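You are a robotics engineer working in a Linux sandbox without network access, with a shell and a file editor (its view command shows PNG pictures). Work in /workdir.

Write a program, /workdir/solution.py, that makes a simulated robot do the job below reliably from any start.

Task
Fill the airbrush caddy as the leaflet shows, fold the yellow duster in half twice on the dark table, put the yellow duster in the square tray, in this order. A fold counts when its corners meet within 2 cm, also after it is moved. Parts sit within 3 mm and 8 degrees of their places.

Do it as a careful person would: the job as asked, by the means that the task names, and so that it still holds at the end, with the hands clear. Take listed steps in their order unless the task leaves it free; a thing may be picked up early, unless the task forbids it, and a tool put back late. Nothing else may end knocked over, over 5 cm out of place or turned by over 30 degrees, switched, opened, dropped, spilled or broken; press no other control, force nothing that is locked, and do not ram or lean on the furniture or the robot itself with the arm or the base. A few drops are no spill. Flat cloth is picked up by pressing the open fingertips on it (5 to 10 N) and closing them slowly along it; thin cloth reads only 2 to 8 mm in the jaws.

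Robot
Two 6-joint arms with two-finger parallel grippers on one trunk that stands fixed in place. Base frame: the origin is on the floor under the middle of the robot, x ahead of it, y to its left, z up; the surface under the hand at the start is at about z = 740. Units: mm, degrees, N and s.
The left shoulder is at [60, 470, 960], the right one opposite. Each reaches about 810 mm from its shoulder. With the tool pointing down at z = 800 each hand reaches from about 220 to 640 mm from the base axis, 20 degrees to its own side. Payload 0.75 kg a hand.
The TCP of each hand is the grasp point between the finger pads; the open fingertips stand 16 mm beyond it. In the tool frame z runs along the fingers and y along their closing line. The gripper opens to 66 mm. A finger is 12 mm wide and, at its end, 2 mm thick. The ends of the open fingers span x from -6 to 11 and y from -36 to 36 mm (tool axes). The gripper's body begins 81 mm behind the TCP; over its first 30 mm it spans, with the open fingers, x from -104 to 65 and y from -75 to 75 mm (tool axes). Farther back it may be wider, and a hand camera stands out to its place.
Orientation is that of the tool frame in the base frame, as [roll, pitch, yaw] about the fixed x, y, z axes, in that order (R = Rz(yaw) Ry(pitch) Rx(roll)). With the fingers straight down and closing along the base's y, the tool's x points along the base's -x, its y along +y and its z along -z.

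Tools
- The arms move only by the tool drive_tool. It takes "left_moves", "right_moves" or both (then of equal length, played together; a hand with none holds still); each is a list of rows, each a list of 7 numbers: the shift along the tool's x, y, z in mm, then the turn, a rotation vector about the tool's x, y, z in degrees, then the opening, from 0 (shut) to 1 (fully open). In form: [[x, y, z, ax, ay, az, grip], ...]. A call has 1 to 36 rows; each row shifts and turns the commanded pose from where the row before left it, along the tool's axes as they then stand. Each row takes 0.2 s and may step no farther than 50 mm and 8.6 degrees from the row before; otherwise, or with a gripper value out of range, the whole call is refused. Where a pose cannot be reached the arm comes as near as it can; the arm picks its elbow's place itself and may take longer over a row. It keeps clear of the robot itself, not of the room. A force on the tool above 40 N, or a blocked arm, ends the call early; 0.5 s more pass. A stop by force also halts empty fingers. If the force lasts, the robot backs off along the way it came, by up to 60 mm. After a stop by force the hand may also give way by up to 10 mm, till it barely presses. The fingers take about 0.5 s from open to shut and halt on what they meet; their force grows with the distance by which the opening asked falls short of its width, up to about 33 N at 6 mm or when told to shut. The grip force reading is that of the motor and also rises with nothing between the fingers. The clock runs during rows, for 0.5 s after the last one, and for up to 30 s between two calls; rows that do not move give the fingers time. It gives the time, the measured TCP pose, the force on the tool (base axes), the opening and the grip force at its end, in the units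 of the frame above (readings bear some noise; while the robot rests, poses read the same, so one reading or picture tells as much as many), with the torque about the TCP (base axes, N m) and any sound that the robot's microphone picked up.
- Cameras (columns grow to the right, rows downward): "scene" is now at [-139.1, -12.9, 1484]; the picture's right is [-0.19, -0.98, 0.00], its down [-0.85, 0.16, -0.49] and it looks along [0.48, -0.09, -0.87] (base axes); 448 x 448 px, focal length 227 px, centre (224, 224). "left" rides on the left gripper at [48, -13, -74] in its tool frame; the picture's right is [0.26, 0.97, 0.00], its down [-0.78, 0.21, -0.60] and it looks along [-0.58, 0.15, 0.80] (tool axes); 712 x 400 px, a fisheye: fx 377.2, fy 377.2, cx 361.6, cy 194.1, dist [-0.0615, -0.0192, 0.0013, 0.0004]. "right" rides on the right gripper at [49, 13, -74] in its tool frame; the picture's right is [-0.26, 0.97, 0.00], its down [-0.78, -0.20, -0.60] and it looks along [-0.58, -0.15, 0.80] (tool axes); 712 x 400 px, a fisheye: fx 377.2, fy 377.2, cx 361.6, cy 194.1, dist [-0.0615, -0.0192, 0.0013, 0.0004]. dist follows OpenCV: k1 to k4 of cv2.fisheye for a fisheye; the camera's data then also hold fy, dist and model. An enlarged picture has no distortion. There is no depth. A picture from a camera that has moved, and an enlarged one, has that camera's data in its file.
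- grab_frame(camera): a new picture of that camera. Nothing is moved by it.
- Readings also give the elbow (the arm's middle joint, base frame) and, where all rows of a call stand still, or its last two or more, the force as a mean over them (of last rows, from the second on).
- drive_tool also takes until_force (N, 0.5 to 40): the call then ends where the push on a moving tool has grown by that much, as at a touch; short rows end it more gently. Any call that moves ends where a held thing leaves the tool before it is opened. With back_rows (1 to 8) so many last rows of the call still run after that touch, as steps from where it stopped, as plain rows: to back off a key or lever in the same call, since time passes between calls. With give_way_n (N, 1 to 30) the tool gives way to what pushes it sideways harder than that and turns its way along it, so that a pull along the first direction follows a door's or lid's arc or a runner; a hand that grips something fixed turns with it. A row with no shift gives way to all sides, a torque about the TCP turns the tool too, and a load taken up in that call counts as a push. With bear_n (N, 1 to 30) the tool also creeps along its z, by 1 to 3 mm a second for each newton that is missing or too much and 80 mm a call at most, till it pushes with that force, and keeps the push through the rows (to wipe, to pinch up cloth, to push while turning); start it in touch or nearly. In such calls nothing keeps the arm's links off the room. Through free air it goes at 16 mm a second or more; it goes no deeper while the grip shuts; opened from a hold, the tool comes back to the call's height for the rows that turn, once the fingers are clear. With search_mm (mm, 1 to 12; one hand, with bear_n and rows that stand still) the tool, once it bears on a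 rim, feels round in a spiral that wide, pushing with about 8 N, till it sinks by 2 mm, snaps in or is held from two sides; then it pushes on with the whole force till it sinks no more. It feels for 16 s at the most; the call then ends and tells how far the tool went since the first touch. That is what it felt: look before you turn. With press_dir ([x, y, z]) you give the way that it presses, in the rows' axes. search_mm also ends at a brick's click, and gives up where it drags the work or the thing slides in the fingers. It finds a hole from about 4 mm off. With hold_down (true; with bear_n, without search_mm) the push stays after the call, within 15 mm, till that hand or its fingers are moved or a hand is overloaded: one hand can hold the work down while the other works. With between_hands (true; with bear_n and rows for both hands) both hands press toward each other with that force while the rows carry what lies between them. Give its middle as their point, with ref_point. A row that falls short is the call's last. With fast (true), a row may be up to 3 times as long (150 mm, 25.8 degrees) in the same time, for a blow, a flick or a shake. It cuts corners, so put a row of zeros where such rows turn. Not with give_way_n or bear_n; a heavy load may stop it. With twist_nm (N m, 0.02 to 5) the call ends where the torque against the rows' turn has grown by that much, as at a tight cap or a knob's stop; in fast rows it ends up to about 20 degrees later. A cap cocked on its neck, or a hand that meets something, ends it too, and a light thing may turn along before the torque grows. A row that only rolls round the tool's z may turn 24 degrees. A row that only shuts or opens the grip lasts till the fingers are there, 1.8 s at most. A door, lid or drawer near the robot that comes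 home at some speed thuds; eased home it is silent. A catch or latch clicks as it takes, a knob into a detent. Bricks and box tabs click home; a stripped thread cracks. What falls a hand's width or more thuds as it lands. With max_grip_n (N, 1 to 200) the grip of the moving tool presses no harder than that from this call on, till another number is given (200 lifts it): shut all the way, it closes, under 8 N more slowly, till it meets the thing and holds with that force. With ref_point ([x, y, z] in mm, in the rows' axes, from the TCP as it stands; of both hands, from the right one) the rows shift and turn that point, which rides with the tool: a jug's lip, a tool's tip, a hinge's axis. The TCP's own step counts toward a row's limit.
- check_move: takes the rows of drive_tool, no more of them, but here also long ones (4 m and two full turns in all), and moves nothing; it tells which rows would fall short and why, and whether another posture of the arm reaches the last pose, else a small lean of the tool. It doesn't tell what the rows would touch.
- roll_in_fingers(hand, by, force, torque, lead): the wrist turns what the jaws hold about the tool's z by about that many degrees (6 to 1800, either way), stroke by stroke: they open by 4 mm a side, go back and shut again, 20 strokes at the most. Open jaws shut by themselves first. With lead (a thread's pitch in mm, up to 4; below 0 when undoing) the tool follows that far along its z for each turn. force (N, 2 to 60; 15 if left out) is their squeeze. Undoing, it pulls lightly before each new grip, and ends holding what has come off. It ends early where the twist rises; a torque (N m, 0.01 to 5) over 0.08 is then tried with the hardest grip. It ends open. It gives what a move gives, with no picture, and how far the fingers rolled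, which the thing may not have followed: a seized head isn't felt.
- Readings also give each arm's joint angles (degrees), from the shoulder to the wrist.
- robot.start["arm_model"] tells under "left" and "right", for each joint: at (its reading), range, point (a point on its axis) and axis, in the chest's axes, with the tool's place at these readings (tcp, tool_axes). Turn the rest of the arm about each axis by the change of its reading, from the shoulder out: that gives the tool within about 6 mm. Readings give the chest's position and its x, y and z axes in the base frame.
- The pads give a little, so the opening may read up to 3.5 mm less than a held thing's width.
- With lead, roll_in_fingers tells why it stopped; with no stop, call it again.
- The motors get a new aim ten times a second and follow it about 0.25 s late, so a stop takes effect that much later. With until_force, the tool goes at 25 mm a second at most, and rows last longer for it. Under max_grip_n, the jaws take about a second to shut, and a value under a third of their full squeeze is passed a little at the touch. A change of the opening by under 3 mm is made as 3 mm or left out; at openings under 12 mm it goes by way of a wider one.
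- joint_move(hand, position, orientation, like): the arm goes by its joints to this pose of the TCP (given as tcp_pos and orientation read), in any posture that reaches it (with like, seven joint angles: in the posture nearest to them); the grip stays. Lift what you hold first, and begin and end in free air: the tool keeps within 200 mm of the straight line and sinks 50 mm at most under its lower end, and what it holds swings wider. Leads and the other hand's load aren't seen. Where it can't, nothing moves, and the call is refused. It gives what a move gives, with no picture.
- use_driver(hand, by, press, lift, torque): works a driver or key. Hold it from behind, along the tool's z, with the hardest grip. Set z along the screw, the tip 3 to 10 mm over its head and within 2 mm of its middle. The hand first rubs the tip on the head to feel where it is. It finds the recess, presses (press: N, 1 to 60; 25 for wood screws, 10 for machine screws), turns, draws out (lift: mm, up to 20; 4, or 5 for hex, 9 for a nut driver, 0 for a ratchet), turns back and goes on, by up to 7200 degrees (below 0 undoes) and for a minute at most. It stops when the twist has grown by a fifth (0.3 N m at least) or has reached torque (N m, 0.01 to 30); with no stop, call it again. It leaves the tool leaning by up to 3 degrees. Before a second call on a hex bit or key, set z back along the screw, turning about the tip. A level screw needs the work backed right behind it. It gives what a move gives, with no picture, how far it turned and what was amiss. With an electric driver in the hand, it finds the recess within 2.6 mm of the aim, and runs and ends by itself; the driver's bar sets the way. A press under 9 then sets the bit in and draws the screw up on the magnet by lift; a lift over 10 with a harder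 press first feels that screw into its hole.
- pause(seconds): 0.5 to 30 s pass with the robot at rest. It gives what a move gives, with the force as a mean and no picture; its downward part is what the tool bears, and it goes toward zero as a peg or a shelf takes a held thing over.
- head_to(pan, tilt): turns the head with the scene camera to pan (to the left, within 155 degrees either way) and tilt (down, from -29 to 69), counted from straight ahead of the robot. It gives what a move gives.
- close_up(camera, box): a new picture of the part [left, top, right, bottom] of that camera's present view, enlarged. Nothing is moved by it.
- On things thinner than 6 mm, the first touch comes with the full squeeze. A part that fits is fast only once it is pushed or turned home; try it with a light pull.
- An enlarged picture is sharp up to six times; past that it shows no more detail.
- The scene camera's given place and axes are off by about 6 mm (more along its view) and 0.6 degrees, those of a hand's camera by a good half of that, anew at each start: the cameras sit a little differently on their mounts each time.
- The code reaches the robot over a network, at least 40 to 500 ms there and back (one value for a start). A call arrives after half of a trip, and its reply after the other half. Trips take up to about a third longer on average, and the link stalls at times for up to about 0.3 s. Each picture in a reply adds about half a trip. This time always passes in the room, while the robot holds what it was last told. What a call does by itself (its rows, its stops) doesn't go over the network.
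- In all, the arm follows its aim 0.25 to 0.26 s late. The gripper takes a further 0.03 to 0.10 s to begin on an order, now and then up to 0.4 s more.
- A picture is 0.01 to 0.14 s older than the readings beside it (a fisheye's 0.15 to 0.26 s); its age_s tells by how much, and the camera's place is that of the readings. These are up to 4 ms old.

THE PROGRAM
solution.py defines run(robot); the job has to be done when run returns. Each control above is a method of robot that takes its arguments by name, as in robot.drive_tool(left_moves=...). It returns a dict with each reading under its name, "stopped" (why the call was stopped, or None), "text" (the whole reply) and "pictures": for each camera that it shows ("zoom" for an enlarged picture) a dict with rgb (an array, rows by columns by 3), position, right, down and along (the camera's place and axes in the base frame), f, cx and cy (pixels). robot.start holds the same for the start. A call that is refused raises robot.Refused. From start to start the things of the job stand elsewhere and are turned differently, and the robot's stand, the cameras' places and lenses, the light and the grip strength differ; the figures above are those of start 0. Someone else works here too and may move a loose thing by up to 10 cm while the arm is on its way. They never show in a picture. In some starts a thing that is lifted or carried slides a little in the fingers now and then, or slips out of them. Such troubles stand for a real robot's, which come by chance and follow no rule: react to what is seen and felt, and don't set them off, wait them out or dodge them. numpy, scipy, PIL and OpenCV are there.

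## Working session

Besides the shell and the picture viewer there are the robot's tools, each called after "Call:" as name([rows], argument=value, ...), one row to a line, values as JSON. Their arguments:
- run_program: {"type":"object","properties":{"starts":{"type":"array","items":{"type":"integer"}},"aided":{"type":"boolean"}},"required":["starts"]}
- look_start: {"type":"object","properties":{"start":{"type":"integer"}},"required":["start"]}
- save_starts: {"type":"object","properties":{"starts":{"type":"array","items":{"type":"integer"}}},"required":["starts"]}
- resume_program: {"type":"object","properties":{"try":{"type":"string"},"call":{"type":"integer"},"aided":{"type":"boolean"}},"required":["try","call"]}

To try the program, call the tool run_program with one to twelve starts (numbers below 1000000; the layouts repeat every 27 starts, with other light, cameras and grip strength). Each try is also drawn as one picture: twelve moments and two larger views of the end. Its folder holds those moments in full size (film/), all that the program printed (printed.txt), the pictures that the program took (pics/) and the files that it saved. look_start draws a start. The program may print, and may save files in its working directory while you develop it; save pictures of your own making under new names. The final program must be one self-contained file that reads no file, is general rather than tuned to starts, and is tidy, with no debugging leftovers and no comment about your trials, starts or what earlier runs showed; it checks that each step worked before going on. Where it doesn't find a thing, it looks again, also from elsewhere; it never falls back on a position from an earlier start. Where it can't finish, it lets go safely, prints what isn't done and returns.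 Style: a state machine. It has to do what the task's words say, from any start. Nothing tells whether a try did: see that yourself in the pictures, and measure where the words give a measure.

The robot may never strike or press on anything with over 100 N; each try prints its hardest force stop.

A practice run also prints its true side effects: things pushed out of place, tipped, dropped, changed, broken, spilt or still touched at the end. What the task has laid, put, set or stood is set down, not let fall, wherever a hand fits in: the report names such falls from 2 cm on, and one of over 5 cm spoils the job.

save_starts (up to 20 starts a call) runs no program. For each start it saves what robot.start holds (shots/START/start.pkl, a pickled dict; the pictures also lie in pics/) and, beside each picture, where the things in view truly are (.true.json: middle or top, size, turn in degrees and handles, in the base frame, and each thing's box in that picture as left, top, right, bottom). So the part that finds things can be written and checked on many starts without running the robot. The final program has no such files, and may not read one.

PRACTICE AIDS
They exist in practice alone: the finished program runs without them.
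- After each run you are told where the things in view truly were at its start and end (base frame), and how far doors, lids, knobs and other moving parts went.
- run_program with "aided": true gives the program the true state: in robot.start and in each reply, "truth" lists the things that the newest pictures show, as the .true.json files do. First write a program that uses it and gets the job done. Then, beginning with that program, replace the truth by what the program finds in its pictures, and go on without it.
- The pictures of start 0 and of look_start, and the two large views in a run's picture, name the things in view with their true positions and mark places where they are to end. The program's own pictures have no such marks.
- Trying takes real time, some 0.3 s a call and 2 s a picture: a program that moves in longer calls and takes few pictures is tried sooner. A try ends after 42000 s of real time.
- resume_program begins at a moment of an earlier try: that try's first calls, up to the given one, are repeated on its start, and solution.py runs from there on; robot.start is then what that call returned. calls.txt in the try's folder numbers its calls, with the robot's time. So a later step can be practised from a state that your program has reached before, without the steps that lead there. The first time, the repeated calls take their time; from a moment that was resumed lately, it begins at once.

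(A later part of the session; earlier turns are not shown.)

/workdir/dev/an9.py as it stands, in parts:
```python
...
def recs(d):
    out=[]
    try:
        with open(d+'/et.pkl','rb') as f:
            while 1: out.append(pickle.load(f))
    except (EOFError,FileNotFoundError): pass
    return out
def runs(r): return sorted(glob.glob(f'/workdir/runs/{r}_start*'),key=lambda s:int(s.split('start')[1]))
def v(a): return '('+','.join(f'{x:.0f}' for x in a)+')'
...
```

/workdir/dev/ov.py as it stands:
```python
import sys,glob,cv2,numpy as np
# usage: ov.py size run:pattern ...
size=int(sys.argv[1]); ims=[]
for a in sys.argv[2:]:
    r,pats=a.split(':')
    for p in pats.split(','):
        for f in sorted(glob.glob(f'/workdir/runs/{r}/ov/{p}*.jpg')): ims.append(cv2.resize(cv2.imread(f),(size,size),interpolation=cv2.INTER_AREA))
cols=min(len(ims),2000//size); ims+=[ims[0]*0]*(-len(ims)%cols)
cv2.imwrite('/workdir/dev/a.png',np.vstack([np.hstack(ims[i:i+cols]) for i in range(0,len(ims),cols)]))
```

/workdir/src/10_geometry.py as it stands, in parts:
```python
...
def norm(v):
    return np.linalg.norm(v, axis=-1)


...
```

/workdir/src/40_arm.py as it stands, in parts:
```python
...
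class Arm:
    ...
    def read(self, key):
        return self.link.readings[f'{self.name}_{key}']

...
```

Call:
run_program(starts=[48,75,102,129,156,183,210,237,264,291,318,345], aided=true)

```text
start 48: the program ran to its end; ended at 424 s after 214 calls; force stops 0; side effects: none; picture: runs/020_start48/film.png
truly, at the start (base frame, mm): airbrush middle [333.0, 358.0, 751.0], turned 14.0 degrees; red paint bottle middle [292.0, 48.0, 781.0], turned -133.0 degrees; yellow paint bottle middle [380.0, 257.0, 781.0], turned -73.0 degrees; blue paint bottle middle [314.0, 147.0, 781.0], turned 77.0 degrees; green paint bottle middle [492.0, 371.0, 752.0], turned 0.0 degrees; cleaner bottle middle [399.0, 126.0, 784.0], turned 5.0 degrees; large colour cup middle [505.0, -98.0, 756.0], turned -148.0 degrees; small colour cup middle [389.0, 190.0, 763.0], turned -154.0 degrees; moisture trap middle [454.0, 240.0, 772.0], turned 170.0 degrees; brass hose coupler middle [433.0, 330.0, 765.0], turned 128.0 degrees; nozzle pot middle [329.0, 234.0, 764.0], turned 174.0 degrees; yellow duster middle [422.0, -123.0, 741.0], its own corners [[555.0, -260.0, 741.0], [559.0, 1.0, 741.0], [296.0, 8.0, 741.0], [292.0, -253.0, 741.0]], 100% lying open; dark table top [500.0, -100.0, 740.0], turned -90.0 degrees; square tray top [421.0, -395.0, 744.0], turned 90.0 degrees; airbrush project board middle [461.0, 190.0, 745.0], turned -90.0 degrees; airbrush caddy middle [552.0, 190.0, 760.0], turned -90.0 degrees
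truly, at the end (base frame, mm): airbrush middle [333.0, 358.0, 751.0], turned 14.0 degrees; red paint bottle middle [293.0, 48.0, 781.0], turned -132.0 degrees; yellow paint bottle middle [380.0, 257.0, 781.0], turned -73.0 degrees; blue paint bottle middle [314.0, 147.0, 781.0], turned 77.0 degrees; green paint bottle middle [492.0, 371.0, 752.0], turned 0.0 degrees; cleaner bottle middle [399.0, 126.0, 784.0], turned 5.0 degrees; large colour cup middle [556.0, 289.0, 774.0], turned 142.0 degrees; small colour cup middle [389.0, 190.0, 763.0], turned -154.0 degrees; moisture trap middle [454.0, 240.0, 772.0], turned 170.0 degrees; brass hose coupler middle [433.0, 330.0, 765.0], turned 128.0 degrees; nozzle pot middle [329.0, 234.0, 764.0], turned 174.0 degrees; needle oil bottle middle [453.0, 84.0, 771.0], turned -76.0 degrees; yellow duster middle [385.0, -391.0, 751.0], its own corners [[517.0, -373.0, 762.0], [297.0, -291.0, 745.0], [297.0, -292.0, 749.0], [511.0, -382.0, 766.0]], 49% lying open; dark table top [500.0, -100.0, 740.0], turned -90.0 degrees; square tray top [421.0, -397.0, 744.0], turned 90.0 degrees; square tray middle [421.0, -397.0, 751.0], turned -90.0 degrees

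start 75: the program ran to its end; ended at 258 s after 129 calls; force stops 0; side effects: none; picture: runs/020_start75/film.png
truly, at the start (base frame, mm): airbrush middle [334.0, 358.0, 751.0], turned 14.0 degrees; red paint bottle middle [292.0, 48.0, 781.0], turned -133.0 degrees; yellow paint bottle middle [380.0, 257.0, 781.0], turned -73.0 degrees; blue paint bottle middle [314.0, 147.0, 781.0], turned 77.0 degrees; green paint bottle middle [492.0, 371.0, 752.0], turned 0.0 degrees; cleaner bottle middle [399.0, 126.0, 784.0], turned 5.0 degrees; large colour cup middle [505.0, -98.0, 756.0], turned -148.0 degrees; small colour cup middle [389.0, 190.0, 763.0], turned -154.0 degrees; moisture trap middle [454.0, 240.0, 772.0], turned 170.0 degrees; brass hose coupler middle [433.0, 330.0, 765.0], turned 128.0 degrees; nozzle pot middle [329.0, 234.0, 764.0], turned 174.0 degrees; needle oil bottle middle [453.0, 84.0, 771.0], turned -76.0 degrees; yellow duster middle [422.0, -124.0, 741.0], its own corners [[555.0, -260.0, 741.0], [559.0, 0.0, 741.0], [296.0, 7.0, 741.0], [292.0, -253.0, 741.0]], 100% lying open; dark table top [500.0, -100.0, 740.0], turned -90.0 degrees; square tray top [421.0, -395.0, 744.0], turned 90.0 degrees; airbrush project board middle [461.0, 190.0, 745.0], turned -90.0 degrees
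truly, at the end (base frame, mm): airbrush middle [334.0, 358.0, 751.0], turned 14.0 degrees; red paint bottle middle [292.0, 48.0, 781.0], turned -133.0 degrees; yellow paint bottle middle [380.0, 257.0, 781.0], turned -73.0 degrees; blue paint bottle middle [314.0, 147.0, 781.0], turned 77.0 degrees; green paint bottle middle [492.0, 371.0, 752.0], turned 0.0 degrees; cleaner bottle middle [399.0, 126.0, 784.0], turned 5.0 degrees; small colour cup middle [389.0, 190.0, 763.0], turned -154.0 degrees; moisture trap middle [454.0, 240.0, 772.0], turned 170.0 degrees; nozzle pot middle [329.0, 234.0, 764.0], turned 174.0 degrees; needle oil bottle middle [453.0, 84.0, 771.0], turned -76.0 degrees; yellow duster middle [375.0, -115.0, 743.0], its own corners [[510.0, -55.0, 741.0], [251.0, -52.0, 741.0], [249.0, -98.0, 749.0], [501.0, -73.0, 753.0]], 49% lying open; dark table top [500.0, -100.0, 740.0], turned -90.0 degrees; square tray top [421.0, -395.0, 744.0], turned 90.0 degrees; square tray middle [421.0, -395.0, 751.0], turned -90.0 degrees

start 102: the program ran to its end; ended at 348 s after 153 calls; force stops 0; side effects: none; picture: runs/020_start102/film.png
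truly, at the start (base frame, mm): airbrush middle [334.0, 358.0, 751.0], turned 14.0 degrees; red paint bottle middle [292.0, 48.0, 781.0], turned -133.0 degrees; yellow paint bottle middle [380.0, 257.0, 781.0], turned -73.0 degrees; blue paint bottle middle [314.0, 147.0, 781.0], turned 77.0 degrees; green paint bottle middle [492.0, 371.0, 752.0], turned 0.0 degrees; cleaner bottle middle [399.0, 126.0, 784.0], turned 5.0 degrees; large colour cup middle [505.0, -98.0, 756.0], turned -148.0 degrees; small colour cup middle [389.0, 190.0, 763.0], turned -154.0 degrees; moisture trap middle [454.0, 240.0, 772.0], turned 170.0 degrees; brass hose coupler middle [433.0, 330.0, 765.0], turned 128.0 degrees; nozzle pot middle [329.0, 234.0, 764.0], turned 174.0 degrees; needle oil bottle middle [453.0, 84.0, 771.0], turned -76.0 degrees; yellow duster middle [422.0, -124.0, 741.0], its own corners [[555.0, -260.0, 741.0], [559.0, 0.0, 741.0], [296.0, 7.0, 741.0], [292.0, -253.0, 741.0]], 100% lying open; dark table top [500.0, -100.0, 740.0], turned -90.0 degrees; square tray top [421.0, -395.0, 744.0], turned 90.0 degrees; airbrush project board middle [461.0, 190.0, 745.0], turned -90.0 degrees
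truly, at the end (base frame, mm): airbrush middle [334.0, 358.0, 751.0], turned 14.0 degrees; red paint bottle middle [292.0, 48.0, 781.0], turned -133.0 degrees; yellow paint bottle middle [380.0, 257.0, 781.0], turned -73.0 degrees; blue paint bottle middle [314.0, 147.0, 781.0], turned 77.0 degrees; green paint bottle middle [492.0, 371.0, 752.0], turned 0.0 degrees; cleaner bottle middle [399.0, 126.0, 784.0], turned 5.0 degrees; large colour cup middle [555.0, 288.0, 774.0], turned 142.0 degrees; small colour cup middle [389.0, 190.0, 763.0], turned -154.0 degrees; moisture trap middle [454.0, 240.0, 772.0], turned 170.0 degrees; brass hose coupler middle [433.0, 330.0, 765.0], turned 128.0 degrees; nozzle pot middle [329.0, 234.0, 764.0], turned 174.0 degrees; needle oil bottle middle [453.0, 84.0, 771.0], turned -76.0 degrees; yellow duster middle [350.0, -55.0, 762.0], its own corners [[324.0, -47.0, 741.0], [317.0, -98.0, 741.0], [289.0, -93.0, 742.0], [324.0, -38.0, 743.0]], 20% lying open; dark table top [500.0, -100.0, 740.0], turned -90.0 degrees; square tray top [421.0, -395.0, 744.0], turned 90.0 degrees; square tray middle [421.0, -395.0, 751.0], turned -90.0 degrees

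start 129: the program ran to its end; ended at 423 s after 229 calls; force stops 1, the hardest at 40 N; side effects: none; picture: runs/020_start129/film.png
truly, at the start (base frame, mm): airbrush middle [334.0, 358.0, 751.0], turned 14.0 degrees; red paint bottle middle [292.0, 48.0, 781.0], turned -133.0 degrees; yellow paint bottle middle [380.0, 257.0, 781.0], turned -73.0 degrees; blue paint bottle middle [314.0, 147.0, 781.0], turned 77.0 degrees; green paint bottle middle [492.0, 371.0, 752.0], turned 0.0 degrees; cleaner bottle middle [399.0, 126.0, 784.0], turned 5.0 degrees; large colour cup middle [505.0, -98.0, 756.0], turned -148.0 degrees; small colour cup middle [389.0, 190.0, 763.0], turned -154.0 degrees; moisture trap middle [454.0, 240.0, 772.0], turned 170.0 degrees; brass hose coupler middle [433.0, 330.0, 765.0], turned 128.0 degrees; nozzle pot middle [329.0, 234.0, 764.0], turned 174.0 degrees; needle oil bottle middle [453.0, 84.0, 771.0], turned -76.0 degrees; yellow duster middle [422.0, -124.0, 741.0], its own corners [[555.0, -260.0, 741.0], [559.0, 0.0, 741.0], [296.0, 7.0, 741.0], [292.0, -253.0, 741.0]], 100% lying open; dark table top [500.0, -100.0, 740.0], turned -90.0 degrees; square tray top [421.0, -395.0, 744.0], turned 90.0 degrees; airbrush project board middle [461.0, 190.0, 745.0], turned -90.0 degrees
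truly, at the end (base frame, mm): airbrush middle [334.0, 358.0, 751.0], turned 14.0 degrees; red paint bottle middle [292.0, 48.0, 781.0], turned -133.0 degrees; yellow paint bottle middle [380.0, 257.0, 781.0], turned -73.0 degrees; blue paint bottle middle [314.0, 147.0, 781.0], turned 77.0 degrees; green paint bottle middle [492.0, 371.0, 752.0], turned 0.0 degrees; cleaner bottle middle [399.0, 126.0, 784.0], turned 5.0 degrees; large colour cup middle [555.0, 287.0, 774.0], turned 153.0 degrees; small colour cup middle [389.0, 190.0, 763.0], turned -154.0 degrees; moisture trap middle [454.0, 240.0, 772.0], turned 170.0 degrees; nozzle pot middle [329.0, 234.0, 764.0], turned 174.0 degrees; needle oil bottle middle [453.0, 84.0, 771.0], turned -76.0 degrees; yellow duster middle [405.0, -407.0, 753.0], its own corners [[532.0, -347.0, 766.0], [291.0, -357.0, 741.0], [291.0, -359.0, 744.0], [519.0, -344.0, 780.0]], 44% lying open; dark table top [500.0, -100.0, 740.0], turned -90.0 degrees; square tray top [421.0, -395.0, 744.0], turned 90.0 degrees; square tray middle [421.0, -395.0, 751.0], turned -90.0 degrees

start 156: the program ran to its end; ended at 254 s after 130 calls; force stops 0; side effects: none; picture: runs/020_start156/film.png
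truly, at the start (base frame, mm): airbrush middle [334.0, 358.0, 751.0], turned 14.0 degrees; red paint bottle middle [292.0, 48.0, 781.0], turned -133.0 degrees; yellow paint bottle middle [380.0, 257.0, 781.0], turned -73.0 degrees; blue paint bottle middle [314.0, 147.0, 781.0], turned 77.0 degrees; green paint bottle middle [492.0, 371.0, 752.0], turned 0.0 degrees; cleaner bottle middle [399.0, 126.0, 784.0], turned 5.0 degrees; large colour cup middle [505.0, -98.0, 756.0], turned -148.0 degrees; small colour cup middle [389.0, 190.0, 763.0], turned -154.0 degrees; moisture trap middle [454.0, 240.0, 772.0], turned 170.0 degrees; brass hose coupler middle [433.0, 330.0, 765.0], turned 128.0 degrees; nozzle pot middle [329.0, 234.0, 764.0], turned 174.0 degrees; needle oil bottle middle [453.0, 84.0, 771.0], turned -76.0 degrees; yellow duster middle [422.0, -124.0, 741.0], its own corners [[555.0, -260.0, 741.0], [559.0, 0.0, 741.0], [296.0, 7.0, 741.0], [292.0, -253.0, 741.0]], 100% lying open; dark table top [500.0, -100.0, 740.0], turned -90.0 degrees; square tray top [421.0, -395.0, 744.0], turned 90.0 degrees; airbrush project board middle [461.0, 190.0, 745.0], turned -90.0 degrees
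truly, at the end (base frame, mm): airbrush middle [334.0, 358.0, 751.0], turned 14.0 degrees; red paint bottle middle [292.0, 48.0, 781.0], turned -133.0 degrees; yellow paint bottle middle [380.0, 257.0, 781.0], turned -73.0 degrees; blue paint bottle middle [314.0, 147.0, 781.0], turned 77.0 degrees; green paint bottle middle [492.0, 371.0, 752.0], turned 0.0 degrees; cleaner bottle middle [399.0, 126.0, 784.0], turned 5.0 degrees; large colour cup middle [556.0, 287.0, 774.0], turned -38.0 degrees; small colour cup middle [389.0, 190.0, 763.0], turned -154.0 degrees; moisture trap middle [454.0, 240.0, 772.0], turned 170.0 degrees; nozzle pot middle [329.0, 234.0, 764.0], turned 174.0 degrees; needle oil bottle middle [453.0, 84.0, 771.0], turned -76.0 degrees; yellow duster middle [377.0, -101.0, 742.0], its own corners [[513.0, -48.0, 741.0], [253.0, -34.0, 741.0], [260.0, -28.0, 743.0], [511.0, -50.0, 753.0]], 54% lying open; dark table top [500.0, -100.0, 740.0], turned -90.0 degrees; square tray top [421.0, -395.0, 744.0], turned 90.0 degrees; square tray middle [421.0, -395.0, 751.0], turned -90.0 degrees

start 183: the program ran to its end; ended at 460 s after 216 calls; force stops 0; side effects: none; picture: runs/020_start183/film.png
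truly, at the start (base frame, mm): airbrush middle [333.0, 358.0, 751.0], turned 14.0 degrees; red paint bottle middle [292.0, 48.0, 781.0], turned -133.0 degrees; yellow paint bottle middle [380.0, 257.0, 781.0], turned -73.0 degrees; blue paint bottle middle [314.0, 147.0, 781.0], turned 77.0 degrees; green paint bottle middle [492.0, 371.0, 752.0], turned 0.0 degrees; cleaner bottle middle [399.0, 126.0, 784.0], turned 5.0 degrees; large colour cup middle [505.0, -98.0, 756.0], turned -148.0 degrees; small colour cup middle [389.0, 190.0, 763.0], turned -154.0 degrees; moisture trap middle [454.0, 240.0, 772.0], turned 170.0 degrees; brass hose coupler middle [433.0, 330.0, 765.0], turned 128.0 degrees; nozzle pot middle [329.0, 234.0, 764.0], turned 174.0 degrees; needle oil bottle middle [453.0, 84.0, 771.0], turned -76.0 degrees; yellow duster middle [422.0, -123.0, 741.0], its own corners [[555.0, -260.0, 741.0], [559.0, 1.0, 741.0], [296.0, 8.0, 741.0], [292.0, -253.0, 741.0]], 100% lying open; dark table top [500.0, -100.0, 740.0], turned -90.0 degrees; square tray top [421.0, -395.0, 744.0], turned 90.0 degrees; airbrush project board middle [461.0, 190.0, 745.0], turned -90.0 degrees
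truly, at the end (base frame, mm): airbrush middle [333.0, 358.0, 751.0], turned 14.0 degrees; red paint bottle middle [292.0, 48.0, 781.0], turned -133.0 degrees; yellow paint bottle middle [380.0, 257.0, 781.0], turned -73.0 degrees; blue paint bottle middle [314.0, 147.0, 781.0], turned 77.0 degrees; green paint bottle middle [492.0, 371.0, 752.0], turned 0.0 degrees; cleaner bottle middle [399.0, 126.0, 784.0], turned 5.0 degrees; large colour cup middle [556.0, 287.0, 774.0], turned -8.0 degrees; small colour cup middle [389.0, 190.0, 763.0], turned -154.0 degrees; moisture trap middle [454.0, 240.0, 772.0], turned 170.0 degrees; nozzle pot middle [329.0, 234.0, 764.0], turned 174.0 degrees; needle oil bottle middle [453.0, 84.0, 771.0], turned -76.0 degrees; yellow duster middle [406.0, -416.0, 750.0], its own corners [[471.0, -356.0, 745.0], [387.0, -440.0, 763.0], [481.0, -361.0, 756.0], [461.0, -347.0, 758.0]], 28% lying open; dark table top [500.0, -100.0, 740.0], turned -90.0 degrees; square tray top [421.0, -395.0, 744.0], turned 90.0 degrees; square tray middle [421.0, -395.0, 751.0], turned -90.0 degrees

start 210: the program ran to its end; ended at 313 s after 167 calls; force stops 0; side effects: duster is still touched; picture: runs/020_start210/film.png
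truly, at the start (base frame, mm): airbrush middle [334.0, 358.0, 751.0], turned 14.0 degrees; red paint bottle middle [292.0, 48.0, 781.0], turned -133.0 degrees; yellow paint bottle middle [380.0, 257.0, 781.0], turned -73.0 degrees; blue paint bottle middle [314.0, 147.0, 781.0], turned 77.0 degrees; green paint bottle middle [492.0, 371.0, 752.0], turned 0.0 degrees; cleaner bottle middle [399.0, 126.0, 784.0], turned 5.0 degrees; large colour cup middle [505.0, -98.0, 756.0], turned -148.0 degrees; small colour cup middle [389.0, 190.0, 763.0], turned -154.0 degrees; moisture trap middle [454.0, 240.0, 772.0], turned 170.0 degrees; brass hose coupler middle [433.0, 330.0, 765.0], turned 128.0 degrees; nozzle pot middle [329.0, 234.0, 764.0], turned 174.0 degrees; needle oil bottle middle [453.0, 84.0, 771.0], turned -76.0 degrees; yellow duster middle [422.0, -124.0, 741.0], its own corners [[555.0, -260.0, 741.0], [559.0, 0.0, 741.0], [296.0, 7.0, 741.0], [292.0, -253.0, 741.0]], 100% lying open; dark table top [500.0, -100.0, 740.0], turned -90.0 degrees; square tray top [421.0, -395.0, 744.0], turned 90.0 degrees; airbrush project board middle [461.0, 190.0, 745.0], turned -90.0 degrees
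truly, at the end (base frame, mm): airbrush middle [334.0, 358.0, 751.0], turned 14.0 degrees; red paint bottle middle [292.0, 48.0, 781.0], turned -133.0 degrees; yellow paint bottle middle [380.0, 257.0, 781.0], turned -73.0 degrees; blue paint bottle middle [314.0, 147.0, 781.0], turned 77.0 degrees; green paint bottle middle [492.0, 371.0, 752.0], turned 0.0 degrees; cleaner bottle middle [399.0, 126.0, 784.0], turned 5.0 degrees; large colour cup middle [555.0, 288.0, 774.0], turned 142.0 degrees; small colour cup middle [389.0, 190.0, 763.0], turned -154.0 degrees; moisture trap middle [454.0, 240.0, 772.0], turned 170.0 degrees; brass hose coupler middle [433.0, 330.0, 765.0], turned 128.0 degrees; nozzle pot middle [329.0, 234.0, 764.0], turned 174.0 degrees; needle oil bottle middle [453.0, 84.0, 771.0], turned -76.0 degrees; yellow duster middle [369.0, -97.0, 750.0], its own corners [[393.0, -41.0, 741.0], [314.0, -107.0, 745.0], [281.0, -54.0, 763.0], [282.0, -45.0, 753.0]], 31% lying open; dark table top [500.0, -100.0, 740.0], turned -90.0 degrees; square tray top [421.0, -395.0, 744.0], turned 90.0 degrees; caddy leaflet middle [643.0, -225.0, 885.0], turned -93.0 degrees

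start 237: the program ran to its end; ended at 263 s after 116 calls; force stops 0; side effects: none; picture: runs/020_start237/film.png
truly, at the start (base frame, mm): airbrush middle [334.0, 358.0, 751.0], turned 14.0 degrees; red paint bottle middle [292.0, 48.0, 781.0], turned -133.0 degrees; yellow paint bottle middle [380.0, 257.0, 781.0], turned -73.0 degrees; blue paint bottle middle [314.0, 147.0, 781.0], turned 77.0 degrees; green paint bottle middle [492.0, 371.0, 752.0], turned 0.0 degrees; cleaner bottle middle [399.0, 126.0, 784.0], turned 5.0 degrees; large colour cup middle [505.0, -98.0, 756.0], turned -148.0 degrees; small colour cup middle [389.0, 190.0, 763.0], turned -154.0 degrees; moisture trap middle [454.0, 240.0, 772.0], turned 170.0 degrees; brass hose coupler middle [433.0, 330.0, 765.0], turned 128.0 degrees; nozzle pot middle [329.0, 234.0, 764.0], turned 174.0 degrees; needle oil bottle middle [453.0, 84.0, 771.0], turned -76.0 degrees; yellow duster middle [422.0, -124.0, 741.0], its own corners [[555.0, -260.0, 741.0], [559.0, 0.0, 741.0], [296.0, 7.0, 741.0], [292.0, -253.0, 741.0]], 100% lying open; dark table top [500.0, -100.0, 740.0], turned -90.0 degrees; square tray top [421.0, -395.0, 744.0], turned 90.0 degrees; airbrush project board middle [461.0, 190.0, 745.0], turned -90.0 degrees
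truly, at the end (base frame, mm): airbrush middle [334.0, 358.0, 751.0], turned 14.0 degrees; red paint bottle middle [292.0, 48.0, 781.0], turned -133.0 degrees; yellow paint bottle middle [380.0, 257.0, 781.0], turned -73.0 degrees; blue paint bottle middle [314.0, 147.0, 781.0], turned 77.0 degrees; green paint bottle middle [492.0, 371.0, 752.0], turned 0.0 degrees; cleaner bottle middle [399.0, 126.0, 784.0], turned 5.0 degrees; large colour cup middle [556.0, 287.0, 774.0], turned -35.0 degrees; small colour cup middle [389.0, 190.0, 763.0], turned -154.0 degrees; moisture trap middle [454.0, 240.0, 772.0], turned 170.0 degrees; brass hose coupler middle [433.0, 330.0, 765.0], turned 128.0 degrees; nozzle pot middle [329.0, 234.0, 764.0], turned 174.0 degrees; needle oil bottle middle [453.0, 84.0, 771.0], turned -76.0 degrees; yellow duster middle [373.0, -115.0, 742.0], its own corners [[507.0, -57.0, 741.0], [247.0, -55.0, 741.0], [253.0, -47.0, 742.0], [505.0, -65.0, 757.0]], 53% lying open; dark table top [500.0, -100.0, 740.0], turned -90.0 degrees; square tray top [421.0, -395.0, 744.0], turned 90.0 degrees; caddy leaflet middle [643.0, -225.0, 885.0], turned -93.0 degrees

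start 264: the program ran to its end; ended at 554 s after 259 calls; force stops 0; side effects: none; picture: runs/020_start264/film.png
truly, at the start (base frame, mm): airbrush middle [334.0, 358.0, 751.0], turned 14.0 degrees; red paint bottle middle [292.0, 48.0, 781.0], turned -133.0 degrees; yellow paint bottle middle [380.0, 257.0, 781.0], turned -73.0 degrees; blue paint bottle middle [314.0, 147.0, 781.0], turned 77.0 degrees; green paint bottle middle [492.0, 371.0, 752.0], turned 0.0 degrees; cleaner bottle middle [399.0, 126.0, 784.0], turned 5.0 degrees; large colour cup middle [505.0, -98.0, 756.0], turned -148.0 degrees; small colour cup middle [389.0, 190.0, 763.0], turned -154.0 degrees; moisture trap middle [454.0, 240.0, 772.0], turned 170.0 degrees; brass hose coupler middle [433.0, 330.0, 765.0], turned 128.0 degrees; nozzle pot middle [329.0, 234.0, 764.0], turned 174.0 degrees; needle oil bottle middle [453.0, 84.0, 771.0], turned -76.0 degrees; yellow duster middle [422.0, -124.0, 741.0], its own corners [[555.0, -260.0, 741.0], [559.0, 0.0, 741.0], [296.0, 7.0, 741.0], [292.0, -253.0, 741.0]], 100% lying open; dark table top [500.0, -100.0, 740.0], turned -90.0 degrees; square tray top [421.0, -395.0, 744.0], turned 90.0 degrees; airbrush project board middle [461.0, 190.0, 745.0], turned -90.0 degrees
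truly, at the end (base frame, mm): airbrush middle [334.0, 358.0, 751.0], turned 14.0 degrees; red paint bottle middle [292.0, 48.0, 781.0], turned -133.0 degrees; yellow paint bottle middle [380.0, 257.0, 781.0], turned -73.0 degrees; blue paint bottle middle [314.0, 147.0, 781.0], turned 77.0 degrees; green paint bottle middle [492.0, 371.0, 752.0], turned 0.0 degrees; cleaner bottle middle [399.0, 126.0, 784.0], turned 5.0 degrees; large colour cup middle [555.0, 289.0, 774.0], turned 145.0 degrees; small colour cup middle [389.0, 190.0, 763.0], turned -154.0 degrees; moisture trap middle [454.0, 240.0, 772.0], turned 170.0 degrees; brass hose coupler middle [433.0, 330.0, 765.0], turned 128.0 degrees; nozzle pot middle [329.0, 234.0, 764.0], turned 174.0 degrees; needle oil bottle middle [453.0, 84.0, 771.0], turned -76.0 degrees; yellow duster middle [385.0, -383.0, 750.0], its own corners [[517.0, -361.0, 757.0], [295.0, -295.0, 741.0], [294.0, -288.0, 752.0], [510.0, -352.0, 760.0]], 51% lying open; dark table top [500.0, -100.0, 740.0], turned -90.0 degrees; square tray top [421.0, -395.0, 744.0], turned 90.0 degrees; square tray middle [421.0, -395.0, 751.0], turned -90.0 degrees

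start 291: the program ran to its end; ended at 425 s after 217 calls; force stops 0; side effects: none; picture: runs/020_start291/film.png
truly, at the start (base frame, mm): airbrush middle [334.0, 358.0, 751.0], turned 14.0 degrees; red paint bottle middle [292.0, 48.0, 781.0], turned -133.0 degrees; yellow paint bottle middle [380.0, 257.0, 781.0], turned -73.0 degrees; blue paint bottle middle [314.0, 147.0, 781.0], turned 77.0 degrees; green paint bottle middle [492.0, 371.0, 752.0], turned 0.0 degrees; cleaner bottle middle [399.0, 126.0, 784.0], turned 5.0 degrees; large colour cup middle [505.0, -98.0, 756.0], turned -148.0 degrees; small colour cup middle [389.0, 190.0, 763.0], turned -154.0 degrees; moisture trap middle [454.0, 240.0, 772.0], turned 170.0 degrees; brass hose coupler middle [433.0, 330.0, 765.0], turned 128.0 degrees; nozzle pot middle [329.0, 234.0, 764.0], turned 174.0 degrees; needle oil bottle middle [453.0, 84.0, 771.0], turned -76.0 degrees; yellow duster middle [422.0, -124.0, 741.0], its own corners [[555.0, -260.0, 741.0], [559.0, 0.0, 741.0], [296.0, 7.0, 741.0], [292.0, -253.0, 741.0]], 100% lying open; dark table top [500.0, -100.0, 740.0], turned -90.0 degrees; square tray top [421.0, -395.0, 744.0], turned 90.0 degrees; caddy leaflet middle [643.0, -225.0, 885.0], turned -93.0 degrees
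truly, at the end (base frame, mm): airbrush middle [334.0, 358.0, 751.0], turned 14.0 degrees; red paint bottle middle [292.0, 48.0, 781.0], turned -133.0 degrees; yellow paint bottle middle [380.0, 257.0, 781.0], turned -73.0 degrees; blue paint bottle middle [314.0, 147.0, 781.0], turned 77.0 degrees; green paint bottle middle [492.0, 371.0, 752.0], turned 0.0 degrees; cleaner bottle middle [399.0, 126.0, 784.0], turned 5.0 degrees; large colour cup middle [556.0, 287.0, 774.0], turned -7.0 degrees; small colour cup middle [389.0, 190.0, 763.0], turned -154.0 degrees; moisture trap middle [454.0, 240.0, 772.0], turned 170.0 degrees; brass hose coupler middle [433.0, 330.0, 765.0], turned 128.0 degrees; nozzle pot middle [329.0, 234.0, 764.0], turned 174.0 degrees; needle oil bottle middle [453.0, 84.0, 771.0], turned -76.0 degrees; yellow duster middle [408.0, -407.0, 750.0], its own corners [[466.0, -349.0, 745.0], [453.0, -343.0, 760.0], [463.0, -329.0, 753.0], [464.0, -345.0, 748.0]], 29% lying open; dark table top [500.0, -100.0, 740.0], turned -90.0 degrees; square tray top [421.0, -395.0, 744.0], turned 90.0 degrees; square tray middle [421.0, -395.0, 751.0], turned -90.0 degrees

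start 318: the program ran to its end; ended at 487 s after 262 calls; force stops 0; side effects: none; picture: runs/020_start318/film.png
truly, at the start (base frame, mm): airbrush middle [334.0, 358.0, 751.0], turned 14.0 degrees; red paint bottle middle [292.0, 48.0, 781.0], turned -133.0 degrees; yellow paint bottle middle [380.0, 257.0, 781.0], turned -73.0 degrees; blue paint bottle middle [314.0, 147.0, 781.0], turned 77.0 degrees; green paint bottle middle [492.0, 371.0, 752.0], turned 0.0 degrees; cleaner bottle middle [399.0, 126.0, 784.0], turned 5.0 degrees; large colour cup middle [505.0, -98.0, 756.0], turned -148.0 degrees; small colour cup middle [389.0, 190.0, 763.0], turned -154.0 degrees; moisture trap middle [454.0, 240.0, 772.0], turned 170.0 degrees; brass hose coupler middle [433.0, 330.0, 765.0], turned 128.0 degrees; nozzle pot middle [329.0, 234.0, 764.0], turned 174.0 degrees; needle oil bottle middle [453.0, 84.0, 771.0], turned -76.0 degrees; yellow duster middle [422.0, -124.0, 741.0], its own corners [[555.0, -260.0, 741.0], [559.0, 0.0, 741.0], [296.0, 7.0, 741.0], [292.0, -253.0, 741.0]], 100% lying open; dark table top [500.0, -100.0, 740.0], turned -90.0 degrees; square tray top [421.0, -395.0, 744.0], turned 90.0 degrees; airbrush project board middle [461.0, 190.0, 745.0], turned -90.0 degrees
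truly, at the end (base frame, mm): airbrush middle [334.0, 358.0, 751.0], turned 14.0 degrees; red paint bottle middle [333.0, 58.0, 762.0], turned -77.0 degrees; yellow paint bottle middle [380.0, 257.0, 781.0], turned -73.0 degrees; blue paint bottle middle [314.0, 147.0, 781.0], turned 77.0 degrees; green paint bottle middle [492.0, 371.0, 752.0], turned 0.0 degrees; cleaner bottle middle [399.0, 126.0, 784.0], turned 5.0 degrees; large colour cup middle [556.0, 288.0, 774.0], turned 142.0 degrees; small colour cup middle [389.0, 190.0, 763.0], turned -154.0 degrees; moisture trap middle [454.0, 240.0, 772.0], turned 170.0 degrees; brass hose coupler middle [433.0, 330.0, 765.0], turned 128.0 degrees; nozzle pot middle [329.0, 234.0, 764.0], turned 174.0 degrees; needle oil bottle middle [453.0, 84.0, 771.0], turned -76.0 degrees; yellow duster middle [426.0, -408.0, 754.0], its own corners [[348.0, -458.0, 754.0], [458.0, -438.0, 759.0], [480.0, -440.0, 750.0], [373.0, -378.0, 758.0]], 23% lying open; dark table top [500.0, -100.0, 740.0], turned -90.0 degrees; square tray top [421.0, -399.0, 744.0], turned 90.0 degrees; square tray middle [421.0, -399.0, 751.0], turned -90.0 degrees

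start 345: the program ran to its end; ended at 293 s after 155 calls; force stops 0; side effects: none; picture: runs/020_start345/film.png
truly, at the start (base frame, mm): airbrush middle [334.0, 358.0, 751.0], turned 14.0 degrees; red paint bottle middle [292.0, 48.0, 781.0], turned -133.0 degrees; yellow paint bottle middle [380.0, 257.0, 781.0], turned -73.0 degrees; blue paint bottle middle [314.0, 147.0, 781.0], turned 77.0 degrees; green paint bottle middle [492.0, 371.0, 752.0], turned 0.0 degrees; cleaner bottle middle [399.0, 126.0, 784.0], turned 5.0 degrees; large colour cup middle [505.0, -98.0, 756.0], turned -148.0 degrees; small colour cup middle [389.0, 190.0, 763.0], turned -154.0 degrees; moisture trap middle [454.0, 240.0, 772.0], turned 170.0 degrees; brass hose coupler middle [433.0, 330.0, 765.0], turned 128.0 degrees; nozzle pot middle [329.0, 234.0, 764.0], turned 174.0 degrees; needle oil bottle middle [453.0, 84.0, 771.0], turned -76.0 degrees; yellow duster middle [422.0, -124.0, 741.0], its own corners [[555.0, -260.0, 741.0], [559.0, 0.0, 741.0], [296.0, 7.0, 741.0], [292.0, -253.0, 741.0]], 100% lying open; dark table top [500.0, -100.0, 740.0], turned -90.0 degrees; square tray top [421.0, -395.0, 744.0], turned 90.0 degrees; caddy leaflet middle [643.0, -225.0, 885.0], turned -93.0 degrees
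truly, at the end (base frame, mm): airbrush middle [334.0, 358.0, 751.0], turned 14.0 degrees; red paint bottle middle [292.0, 48.0, 781.0], turned -133.0 degrees; yellow paint bottle middle [380.0, 257.0, 781.0], turned -73.0 degrees; blue paint bottle middle [314.0, 147.0, 781.0], turned 77.0 degrees; green paint bottle middle [492.0, 371.0, 752.0], turned 0.0 degrees; cleaner bottle middle [399.0, 126.0, 784.0], turned 5.0 degrees; large colour cup middle [556.0, 288.0, 774.0], turned -38.0 degrees; small colour cup middle [389.0, 190.0, 763.0], turned -154.0 degrees; moisture trap middle [454.0, 240.0, 772.0], turned 170.0 degrees; nozzle pot middle [329.0, 234.0, 764.0], turned 174.0 degrees; needle oil bottle middle [453.0, 84.0, 771.0], turned -76.0 degrees; yellow duster middle [385.0, -90.0, 742.0], its own corners [[520.0, -40.0, 741.0], [260.0, -33.0, 741.0], [263.0, -15.0, 744.0], [515.0, -30.0, 752.0]], 56% lying open; dark table top [500.0, -100.0, 740.0], turned -90.0 degrees; square tray top [421.0, -395.0, 744.0], turned 90.0 degrees; square tray middle [421.0, -395.0, 751.0], turned -90.0 degrees
```

```bash
cd /workdir/dev; cat > an10.py <<'E'
from an9 import *
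for d in runs(sys.argv[1]):
    R=recs(d)
    if not R: print(d,'none'); continue
    P=R[0]['P']; L=open(d+'/notes.txt').read().split('\n')
    print('==',d.split('start')[1],*[f'{k}={P[k]}' for k in sys.argv[3].split(',') if k],[l.split('] ',1)[1][8:60] for l in L if 'TROUBLE' in l or 'CRASH' in l])
    for r in R:
        c=r['c']
        if c is None or not re.match(sys.argv[2],r['tag']): continue
        if r['tag'][0] in '1h': print('  ',r['tag'].ljust(11),'bot y',v(c[[1,0],1]),'near',v(c[2]-c[1]),'far',v(c[3]-c[0]),'tipz',v(r['tips'][:,2]-740),np.round(r['jaws'],1).tolist() if max(r['jaws'])<20 else '')
        else: print('  ',r['tag'].ljust(11),v(c[0]),*[v(c[k]-c[0]) for k in(3,2,1)],'ALL',round(np.linalg.norm(c[:,None]-c,axis=-1).max()),np.round(r['jaws'],1).tolist() if min(r['jaws'])<20 else '')
E
python an10.py 020 '1 (at 85|laid|opened|stroked|smoothed)' slope,pat,stretch,iron
```

```text
== 48 slope=0.65 pat=0 stretch=2 iron=-2 ['the hands do not reach the duster', 'the move was stopped: a pose was not reached']
   1 at 85     bot y (-55,-53) near (3,-96,71) far (-1,-75,90) tipz (75,89) [2.0, 2.2]
   1 laid      bot y (-45,-57) near (0,-49,5) far (-2,-27,13) tipz (13,13) [2.0, 2.2]
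   1 opened    bot y (-45,-57) near (4,10,0) far (-4,-1,16) tipz (28,23) 
   1 stroked   bot y (-46,-63) near (3,12,0) far (-4,12,3) tipz (2,2) 
   1 smoothed  bot y (-42,-62) near (3,11,0) far (-3,6,12) tipz (26,28) 
== 75 slope=0.8 pat=0 stretch=2 iron=-4 ['a pose is out of reach', 'the hands do not reach the duster', '^^^^^^^^^^^']
   1 at 85     bot y (-53,-51) near (7,-98,77) far (-3,-86,91) tipz (77,91) [1.7, 2.2]
   1 laid      bot y (-47,-52) near (4,-33,12) far (-3,-28,13) tipz (11,13) [1.7, 2.2]
   1 opened    bot y (-48,-51) near (-3,-41,13) far (-9,-31,7) tipz (21,27) 
== 102 slope=0.5 pat=1 stretch=2 iron=-4 ['a pose is out of reach', 'the move was stopped: stopped in row 18 (left hand):']
   1 at 85     bot y (-63,-55) near (5,-79,71) far (0,-61,92) tipz (77,91) [2.1, 2.2]
   1 laid      bot y (-58,-58) near (1,-42,4) far (-1,-26,13) tipz (13,13) [2.1, 2.2]
   1 opened    bot y (-58,-58) near (7,-39,21) far (-7,1,13) tipz (21,27) 
== 129 slope=0.65 pat=1 stretch=2 iron=-2 ['fill the fingers do not get round the large colour c', 'the hands do not reach the duster', 'the hands do not reach the duster']
   1 at 85     bot y (-54,-51) near (6,-98,76) far (1,-73,92) tipz (83,91) [2.1, 2.2]
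   1 laid      bot y (-49,-53) near (1,-44,6) far (0,-27,13) tipz (14,13) [2.1, 2.2]
   1 opened    bot y (-49,-53) near (4,8,1) far (-4,-2,15) tipz (31,23) 
   1 stroked   bot y (-49,-55) near (4,9,0) far (-3,0,14) tipz (1,2) 
   1 smoothed  bot y (-49,-54) near (5,8,0) far (-4,-1,14) tipz (28,28) 
== 156 slope=0.8 pat=1 stretch=2 iron=-2 ['the hands do not reach the duster', '^^^^^^^^^^^']
   1 at 85     bot y (-57,-50) near (7,-118,85) far (1,-81,91) tipz (90,89) [2.2, 2.6]
   1 laid      bot y (-44,-53) near (2,-53,5) far (-1,-28,14) tipz (13,13) [2.2, 2.6]
   1 opened    bot y (-45,-52) near (6,5,2) far (-3,-11,16) tipz (31,27) 
   1 stroked   bot y (-46,-55) near (7,6,2) far (-2,4,4) tipz (1,2) 
   1 smoothed  bot y (-41,-55) near (7,6,2) far (-2,-2,12) tipz (27,29) 
== 183 slope=0.5 pat=0 stretch=6 iron=-4 []
   1 at 85     bot y (-44,-39) near (2,-63,78) far (-4,-70,89) tipz (77,88) [1.6, 2.2]
   1 laid      bot y (-48,-38) near (2,-28,17) far (-2,-29,15) tipz (17,14) [1.6, 2.2]
   1 opened    bot y (-47,-38) near (-8,-5,10) far (-12,2,15) tipz (33,26) 
   1 stroked   bot y (-48,-45) near (-8,1,7) far (-11,16,3) tipz (3,3) 
   1 smoothed  bot y (-45,-44) near (-8,1,7) far (-12,9,13) tipz (29,25) 
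== 210 slope=0.65 pat=0 stretch=6 iron=-4 ['the move was stopped: a pose was not reached', 'the move was stopped: a pose was not reached', 'ost recent call last):', "oint_move', hand=self.name, position=aim[:3, 3].toli"]
   1 at 85     bot y (-60,-52) near (6,-93,70) far (3,-77,90) tipz (78,89) [1.9, 2.4]
   1 laid      bot y (-54,-54) near (3,-45,7) far (3,-27,13) tipz (16,13) [1.9, 2.4]
   1 opened    bot y (-54,-54) near (15,10,0) far (2,-10,15) tipz (31,29) 
   1 stroked   bot y (-54,-54) near (15,10,0) far (2,-10,15) tipz (20,8) [5.4, 6.5]
   1 at 85     bot y (-166,-51) near (-42,53,42) far (-106,2,13) tipz (85,89) [1.9, 3.0]
== 237 slope=0.8 pat=0 stretch=6 iron=-2 ['a pose is out of reach', ', in look_over']
   1 at 85     bot y (-62,-54) near (7,-111,73) far (3,-83,89) tipz (76,90) [2.0, 2.5]
   1 laid      bot y (-54,-56) near (3,-48,10) far (2,-29,15) tipz (15,16) [2.0, 2.5]
   1 opened    bot y (-54,-56) near (6,8,1) far (-2,-8,16) tipz (21,38) 
== 264 slope=0.5 pat=1 stretch=6 iron=-2 ['the move was stopped: a pose was not reached', 'the duster is not in the fingers', 'the move was stopped: a pose was not reached', 'the move was stopped: a pose was not reached']
   1 at 85     bot y (-56,-53) near (8,-74,79) far (0,-62,91) tipz (79,91) [2.2, 2.3]
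   1 laid      bot y (-53,-51) near (4,-36,17) far (0,-33,9) tipz (17,10) [2.2, 2.3]
   1 opened    bot y (-53,-51) near (2,-29,10) far (-6,-41,3) tipz (31,25) 
   1 stroked   bot y (-53,-50) near (1,-29,9) far (-6,-39,2) tipz (14,8) [5.5, 6.5]
== 291 slope=0.65 pat=1 stretch=6 iron=-4 []
   1 at 85     bot y (-43,-37) near (3,-78,84) far (-2,-85,92) tipz (85,90) [1.8, 2.2]
   1 laid      bot y (-43,-38) near (2,-30,12) far (-2,-30,15) tipz (13,12) [1.8, 2.2]
   1 opened    bot y (-41,-39) near (3,7,8) far (-3,-6,15) tipz (23,27) 
   1 stroked   bot y (-42,-43) near (2,8,8) far (-2,3,9) tipz (3,3) 
   1 smoothed  bot y (-39,-42) near (2,9,8) far (-2,-2,13) tipz (27,26) 
== 318 slope=0.8 pat=1 stretch=6 iron=-4 ['a pose is out of reach', 'the move was stopped: a pose was not reached']
   1 at 85     bot y (-60,-53) near (8,-100,88) far (3,-84,92) tipz (89,90) [2.5, 2.2]
   1 laid      bot y (-52,-54) near (5,-42,14) far (1,-28,14) tipz (15,12) [2.5, 2.2]
   1 opened    bot y (-52,-54) near (9,10,10) far (1,-14,15) tipz (18,31) 
   1 at 85     bot y (-128,-42) near (-14,4,21) far (1,1,16) tipz (80,88) [2.2, 3.1]
== 345 slope=0.5 pat=0 stretch=2 iron=-2 ['the duster is not in the fingers', 'the hands do not reach the duster', '^^^^^^^^^^^']
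   1 at 85     bot y (-37,-34) near (9,-70,75) far (-3,-62,93) tipz (76,90) [1.9, 2.2]
   1 laid      bot y (-36,-35) near (7,-30,12) far (-4,-28,15) tipz (12,13) [1.9, 2.2]
   1 opened    bot y (-37,-35) near (3,15,15) far (-6,2,15) tipz (31,29) 
   1 stroked   bot y (-36,-39) near (3,18,4) far (-5,15,1) tipz (2,2) 
   1 smoothed  bot y (-32,-39) near (3,18,3) far (-5,10,11) tipz (26,25) 
```

```bash
cd /workdir/dev; sed -n '/STATE flat/,/WALL half/p' ../runs/020_start48/notes.txt | grep -v TRUTH | cut -c1-190; python ov.py 400 020_start48:'*_c_1_edge,*_c_1_held,*_c_1_half_down,*_c_1_corner,*_c_1_laid,*_c_1_opened,*_c_1_stroked,*_c_1_smoothed,*_c_half'
```

```text
[82 183s] STATE flat
[85 198s] edge left [9.77 4.58 0.  ]
[86 198s] edge right [-0.72 -1.3   0.  ]
[87 201s] through [12.  1.  4.  1.] [-0.24  0.45 -1.06 38.  ] [-0.84 -0.54 -0.23 38.  ]
[90 204s] press [-0.04 -1.13 -0.79  2.2  -1.6  11.2 ] [ 0.28 -0.24 -0.81  2.1  -0.3   8.9 ]
[91 208s] closed [-6.56 -4.62 -0.68  0.3  -3.2   9.3   5.    4.7 ] [-4.21  0.57 -0.18 -1.    0.7   7.3   4.9   6.  ]
[92 210s] through [12.  1.  4.  1.] [ -4.64   7.58 -12.45   2.2 ] [-0.79  1.01 -1.38  2.2 ]
[96 228s] through [12.  0. 16. 20.] [ 0.48  1.04 -2.12  2.2 ] [-0.6  -0.27 -4.48  2.2 ]
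[97 234s] through [ 12. -24.  16.   0.] [ 0.09  0.84 -1.82  2.  ] [-1.14 -1.06 -7.07  2.2 ]
[99 234s] corner left [264.36 -60.57 741.  ] [-14.96 -16.04   0.  ]
[100 234s] corner right [523.47 -43.15 741.  ] [-13.63   1.37   0.  ]
[101 240s] through [-12.  12.  -8.   0.] [  0.44   4.72 -13.77   2.  ] [-2.02 -0.58  0.15  2.2 ]
[102 240s] corner left [262.41 -53.61 741.  ] [-1.96  6.96  0.  ]
[103 240s] corner right [523.84 -50.78 741.  ] [ 0.37 -7.63  0.  ]
[104 243s] through [-12.   4.  -8.   0.] [ 1.25  2.05 -0.68  2.  ] [-0.78  0.22 -0.01  2.2 ]
[105 243s] corner left [261.03 -53.24 741.  ] [-1.37  0.37  0.  ]
[106 243s] corner right [523.22 -51.41 741.  ] [-0.63 -0.63  0.  ]
[107 247s] through [-12.   0.  -8.   0.] [ 1.43  0.18 -2.52  2.  ] [-0.74 -0.23  0.61  2.2 ]
[113 255s] through [-12.   0.  -8.   0.] [ 0.69 -1.42 -1.28 43.7 ] [-1.38 -0.42 -7.3  44.1 ]
[116 258s] through [-12.  -2.  -8.  -2.] [ 1.04 -0.76  3.21  5.6 ] [ 1.35  0.7  -0.29  6.1 ]
[117 260s] through [-12.  -2.  -8.  -2.] [ 0.81 -2.29  1.39  5.6 ] [ 0.09  0.09 -1.05  6.1 ]
[118 264s] stroked [ -0.47   0.28  -4.44   3.6  -11.7    1.4    2.1 ] [ 1.95 -5.63 -3.39 -8.5  -8.5  10.5  -1.22]
[121 267s] through [-12.  -2.  -8.  -2.] [ 0.35  1.   -0.86 51.7 ] [-1.92  3.65  0.41 52.2 ]
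[124 271s] through [-12.   0.  -8.   0.] [-0.16 -3.06  2.83 51.7 ] [ 0.52  0.27 -0.82 52.2 ]
[134 288s] cloth [ 249.53 -157.17  518.43 -181.25  524.47  -56.82  269.58  -31.73] 34439.5 True
[135 288s] WALL half 22:03:27
```

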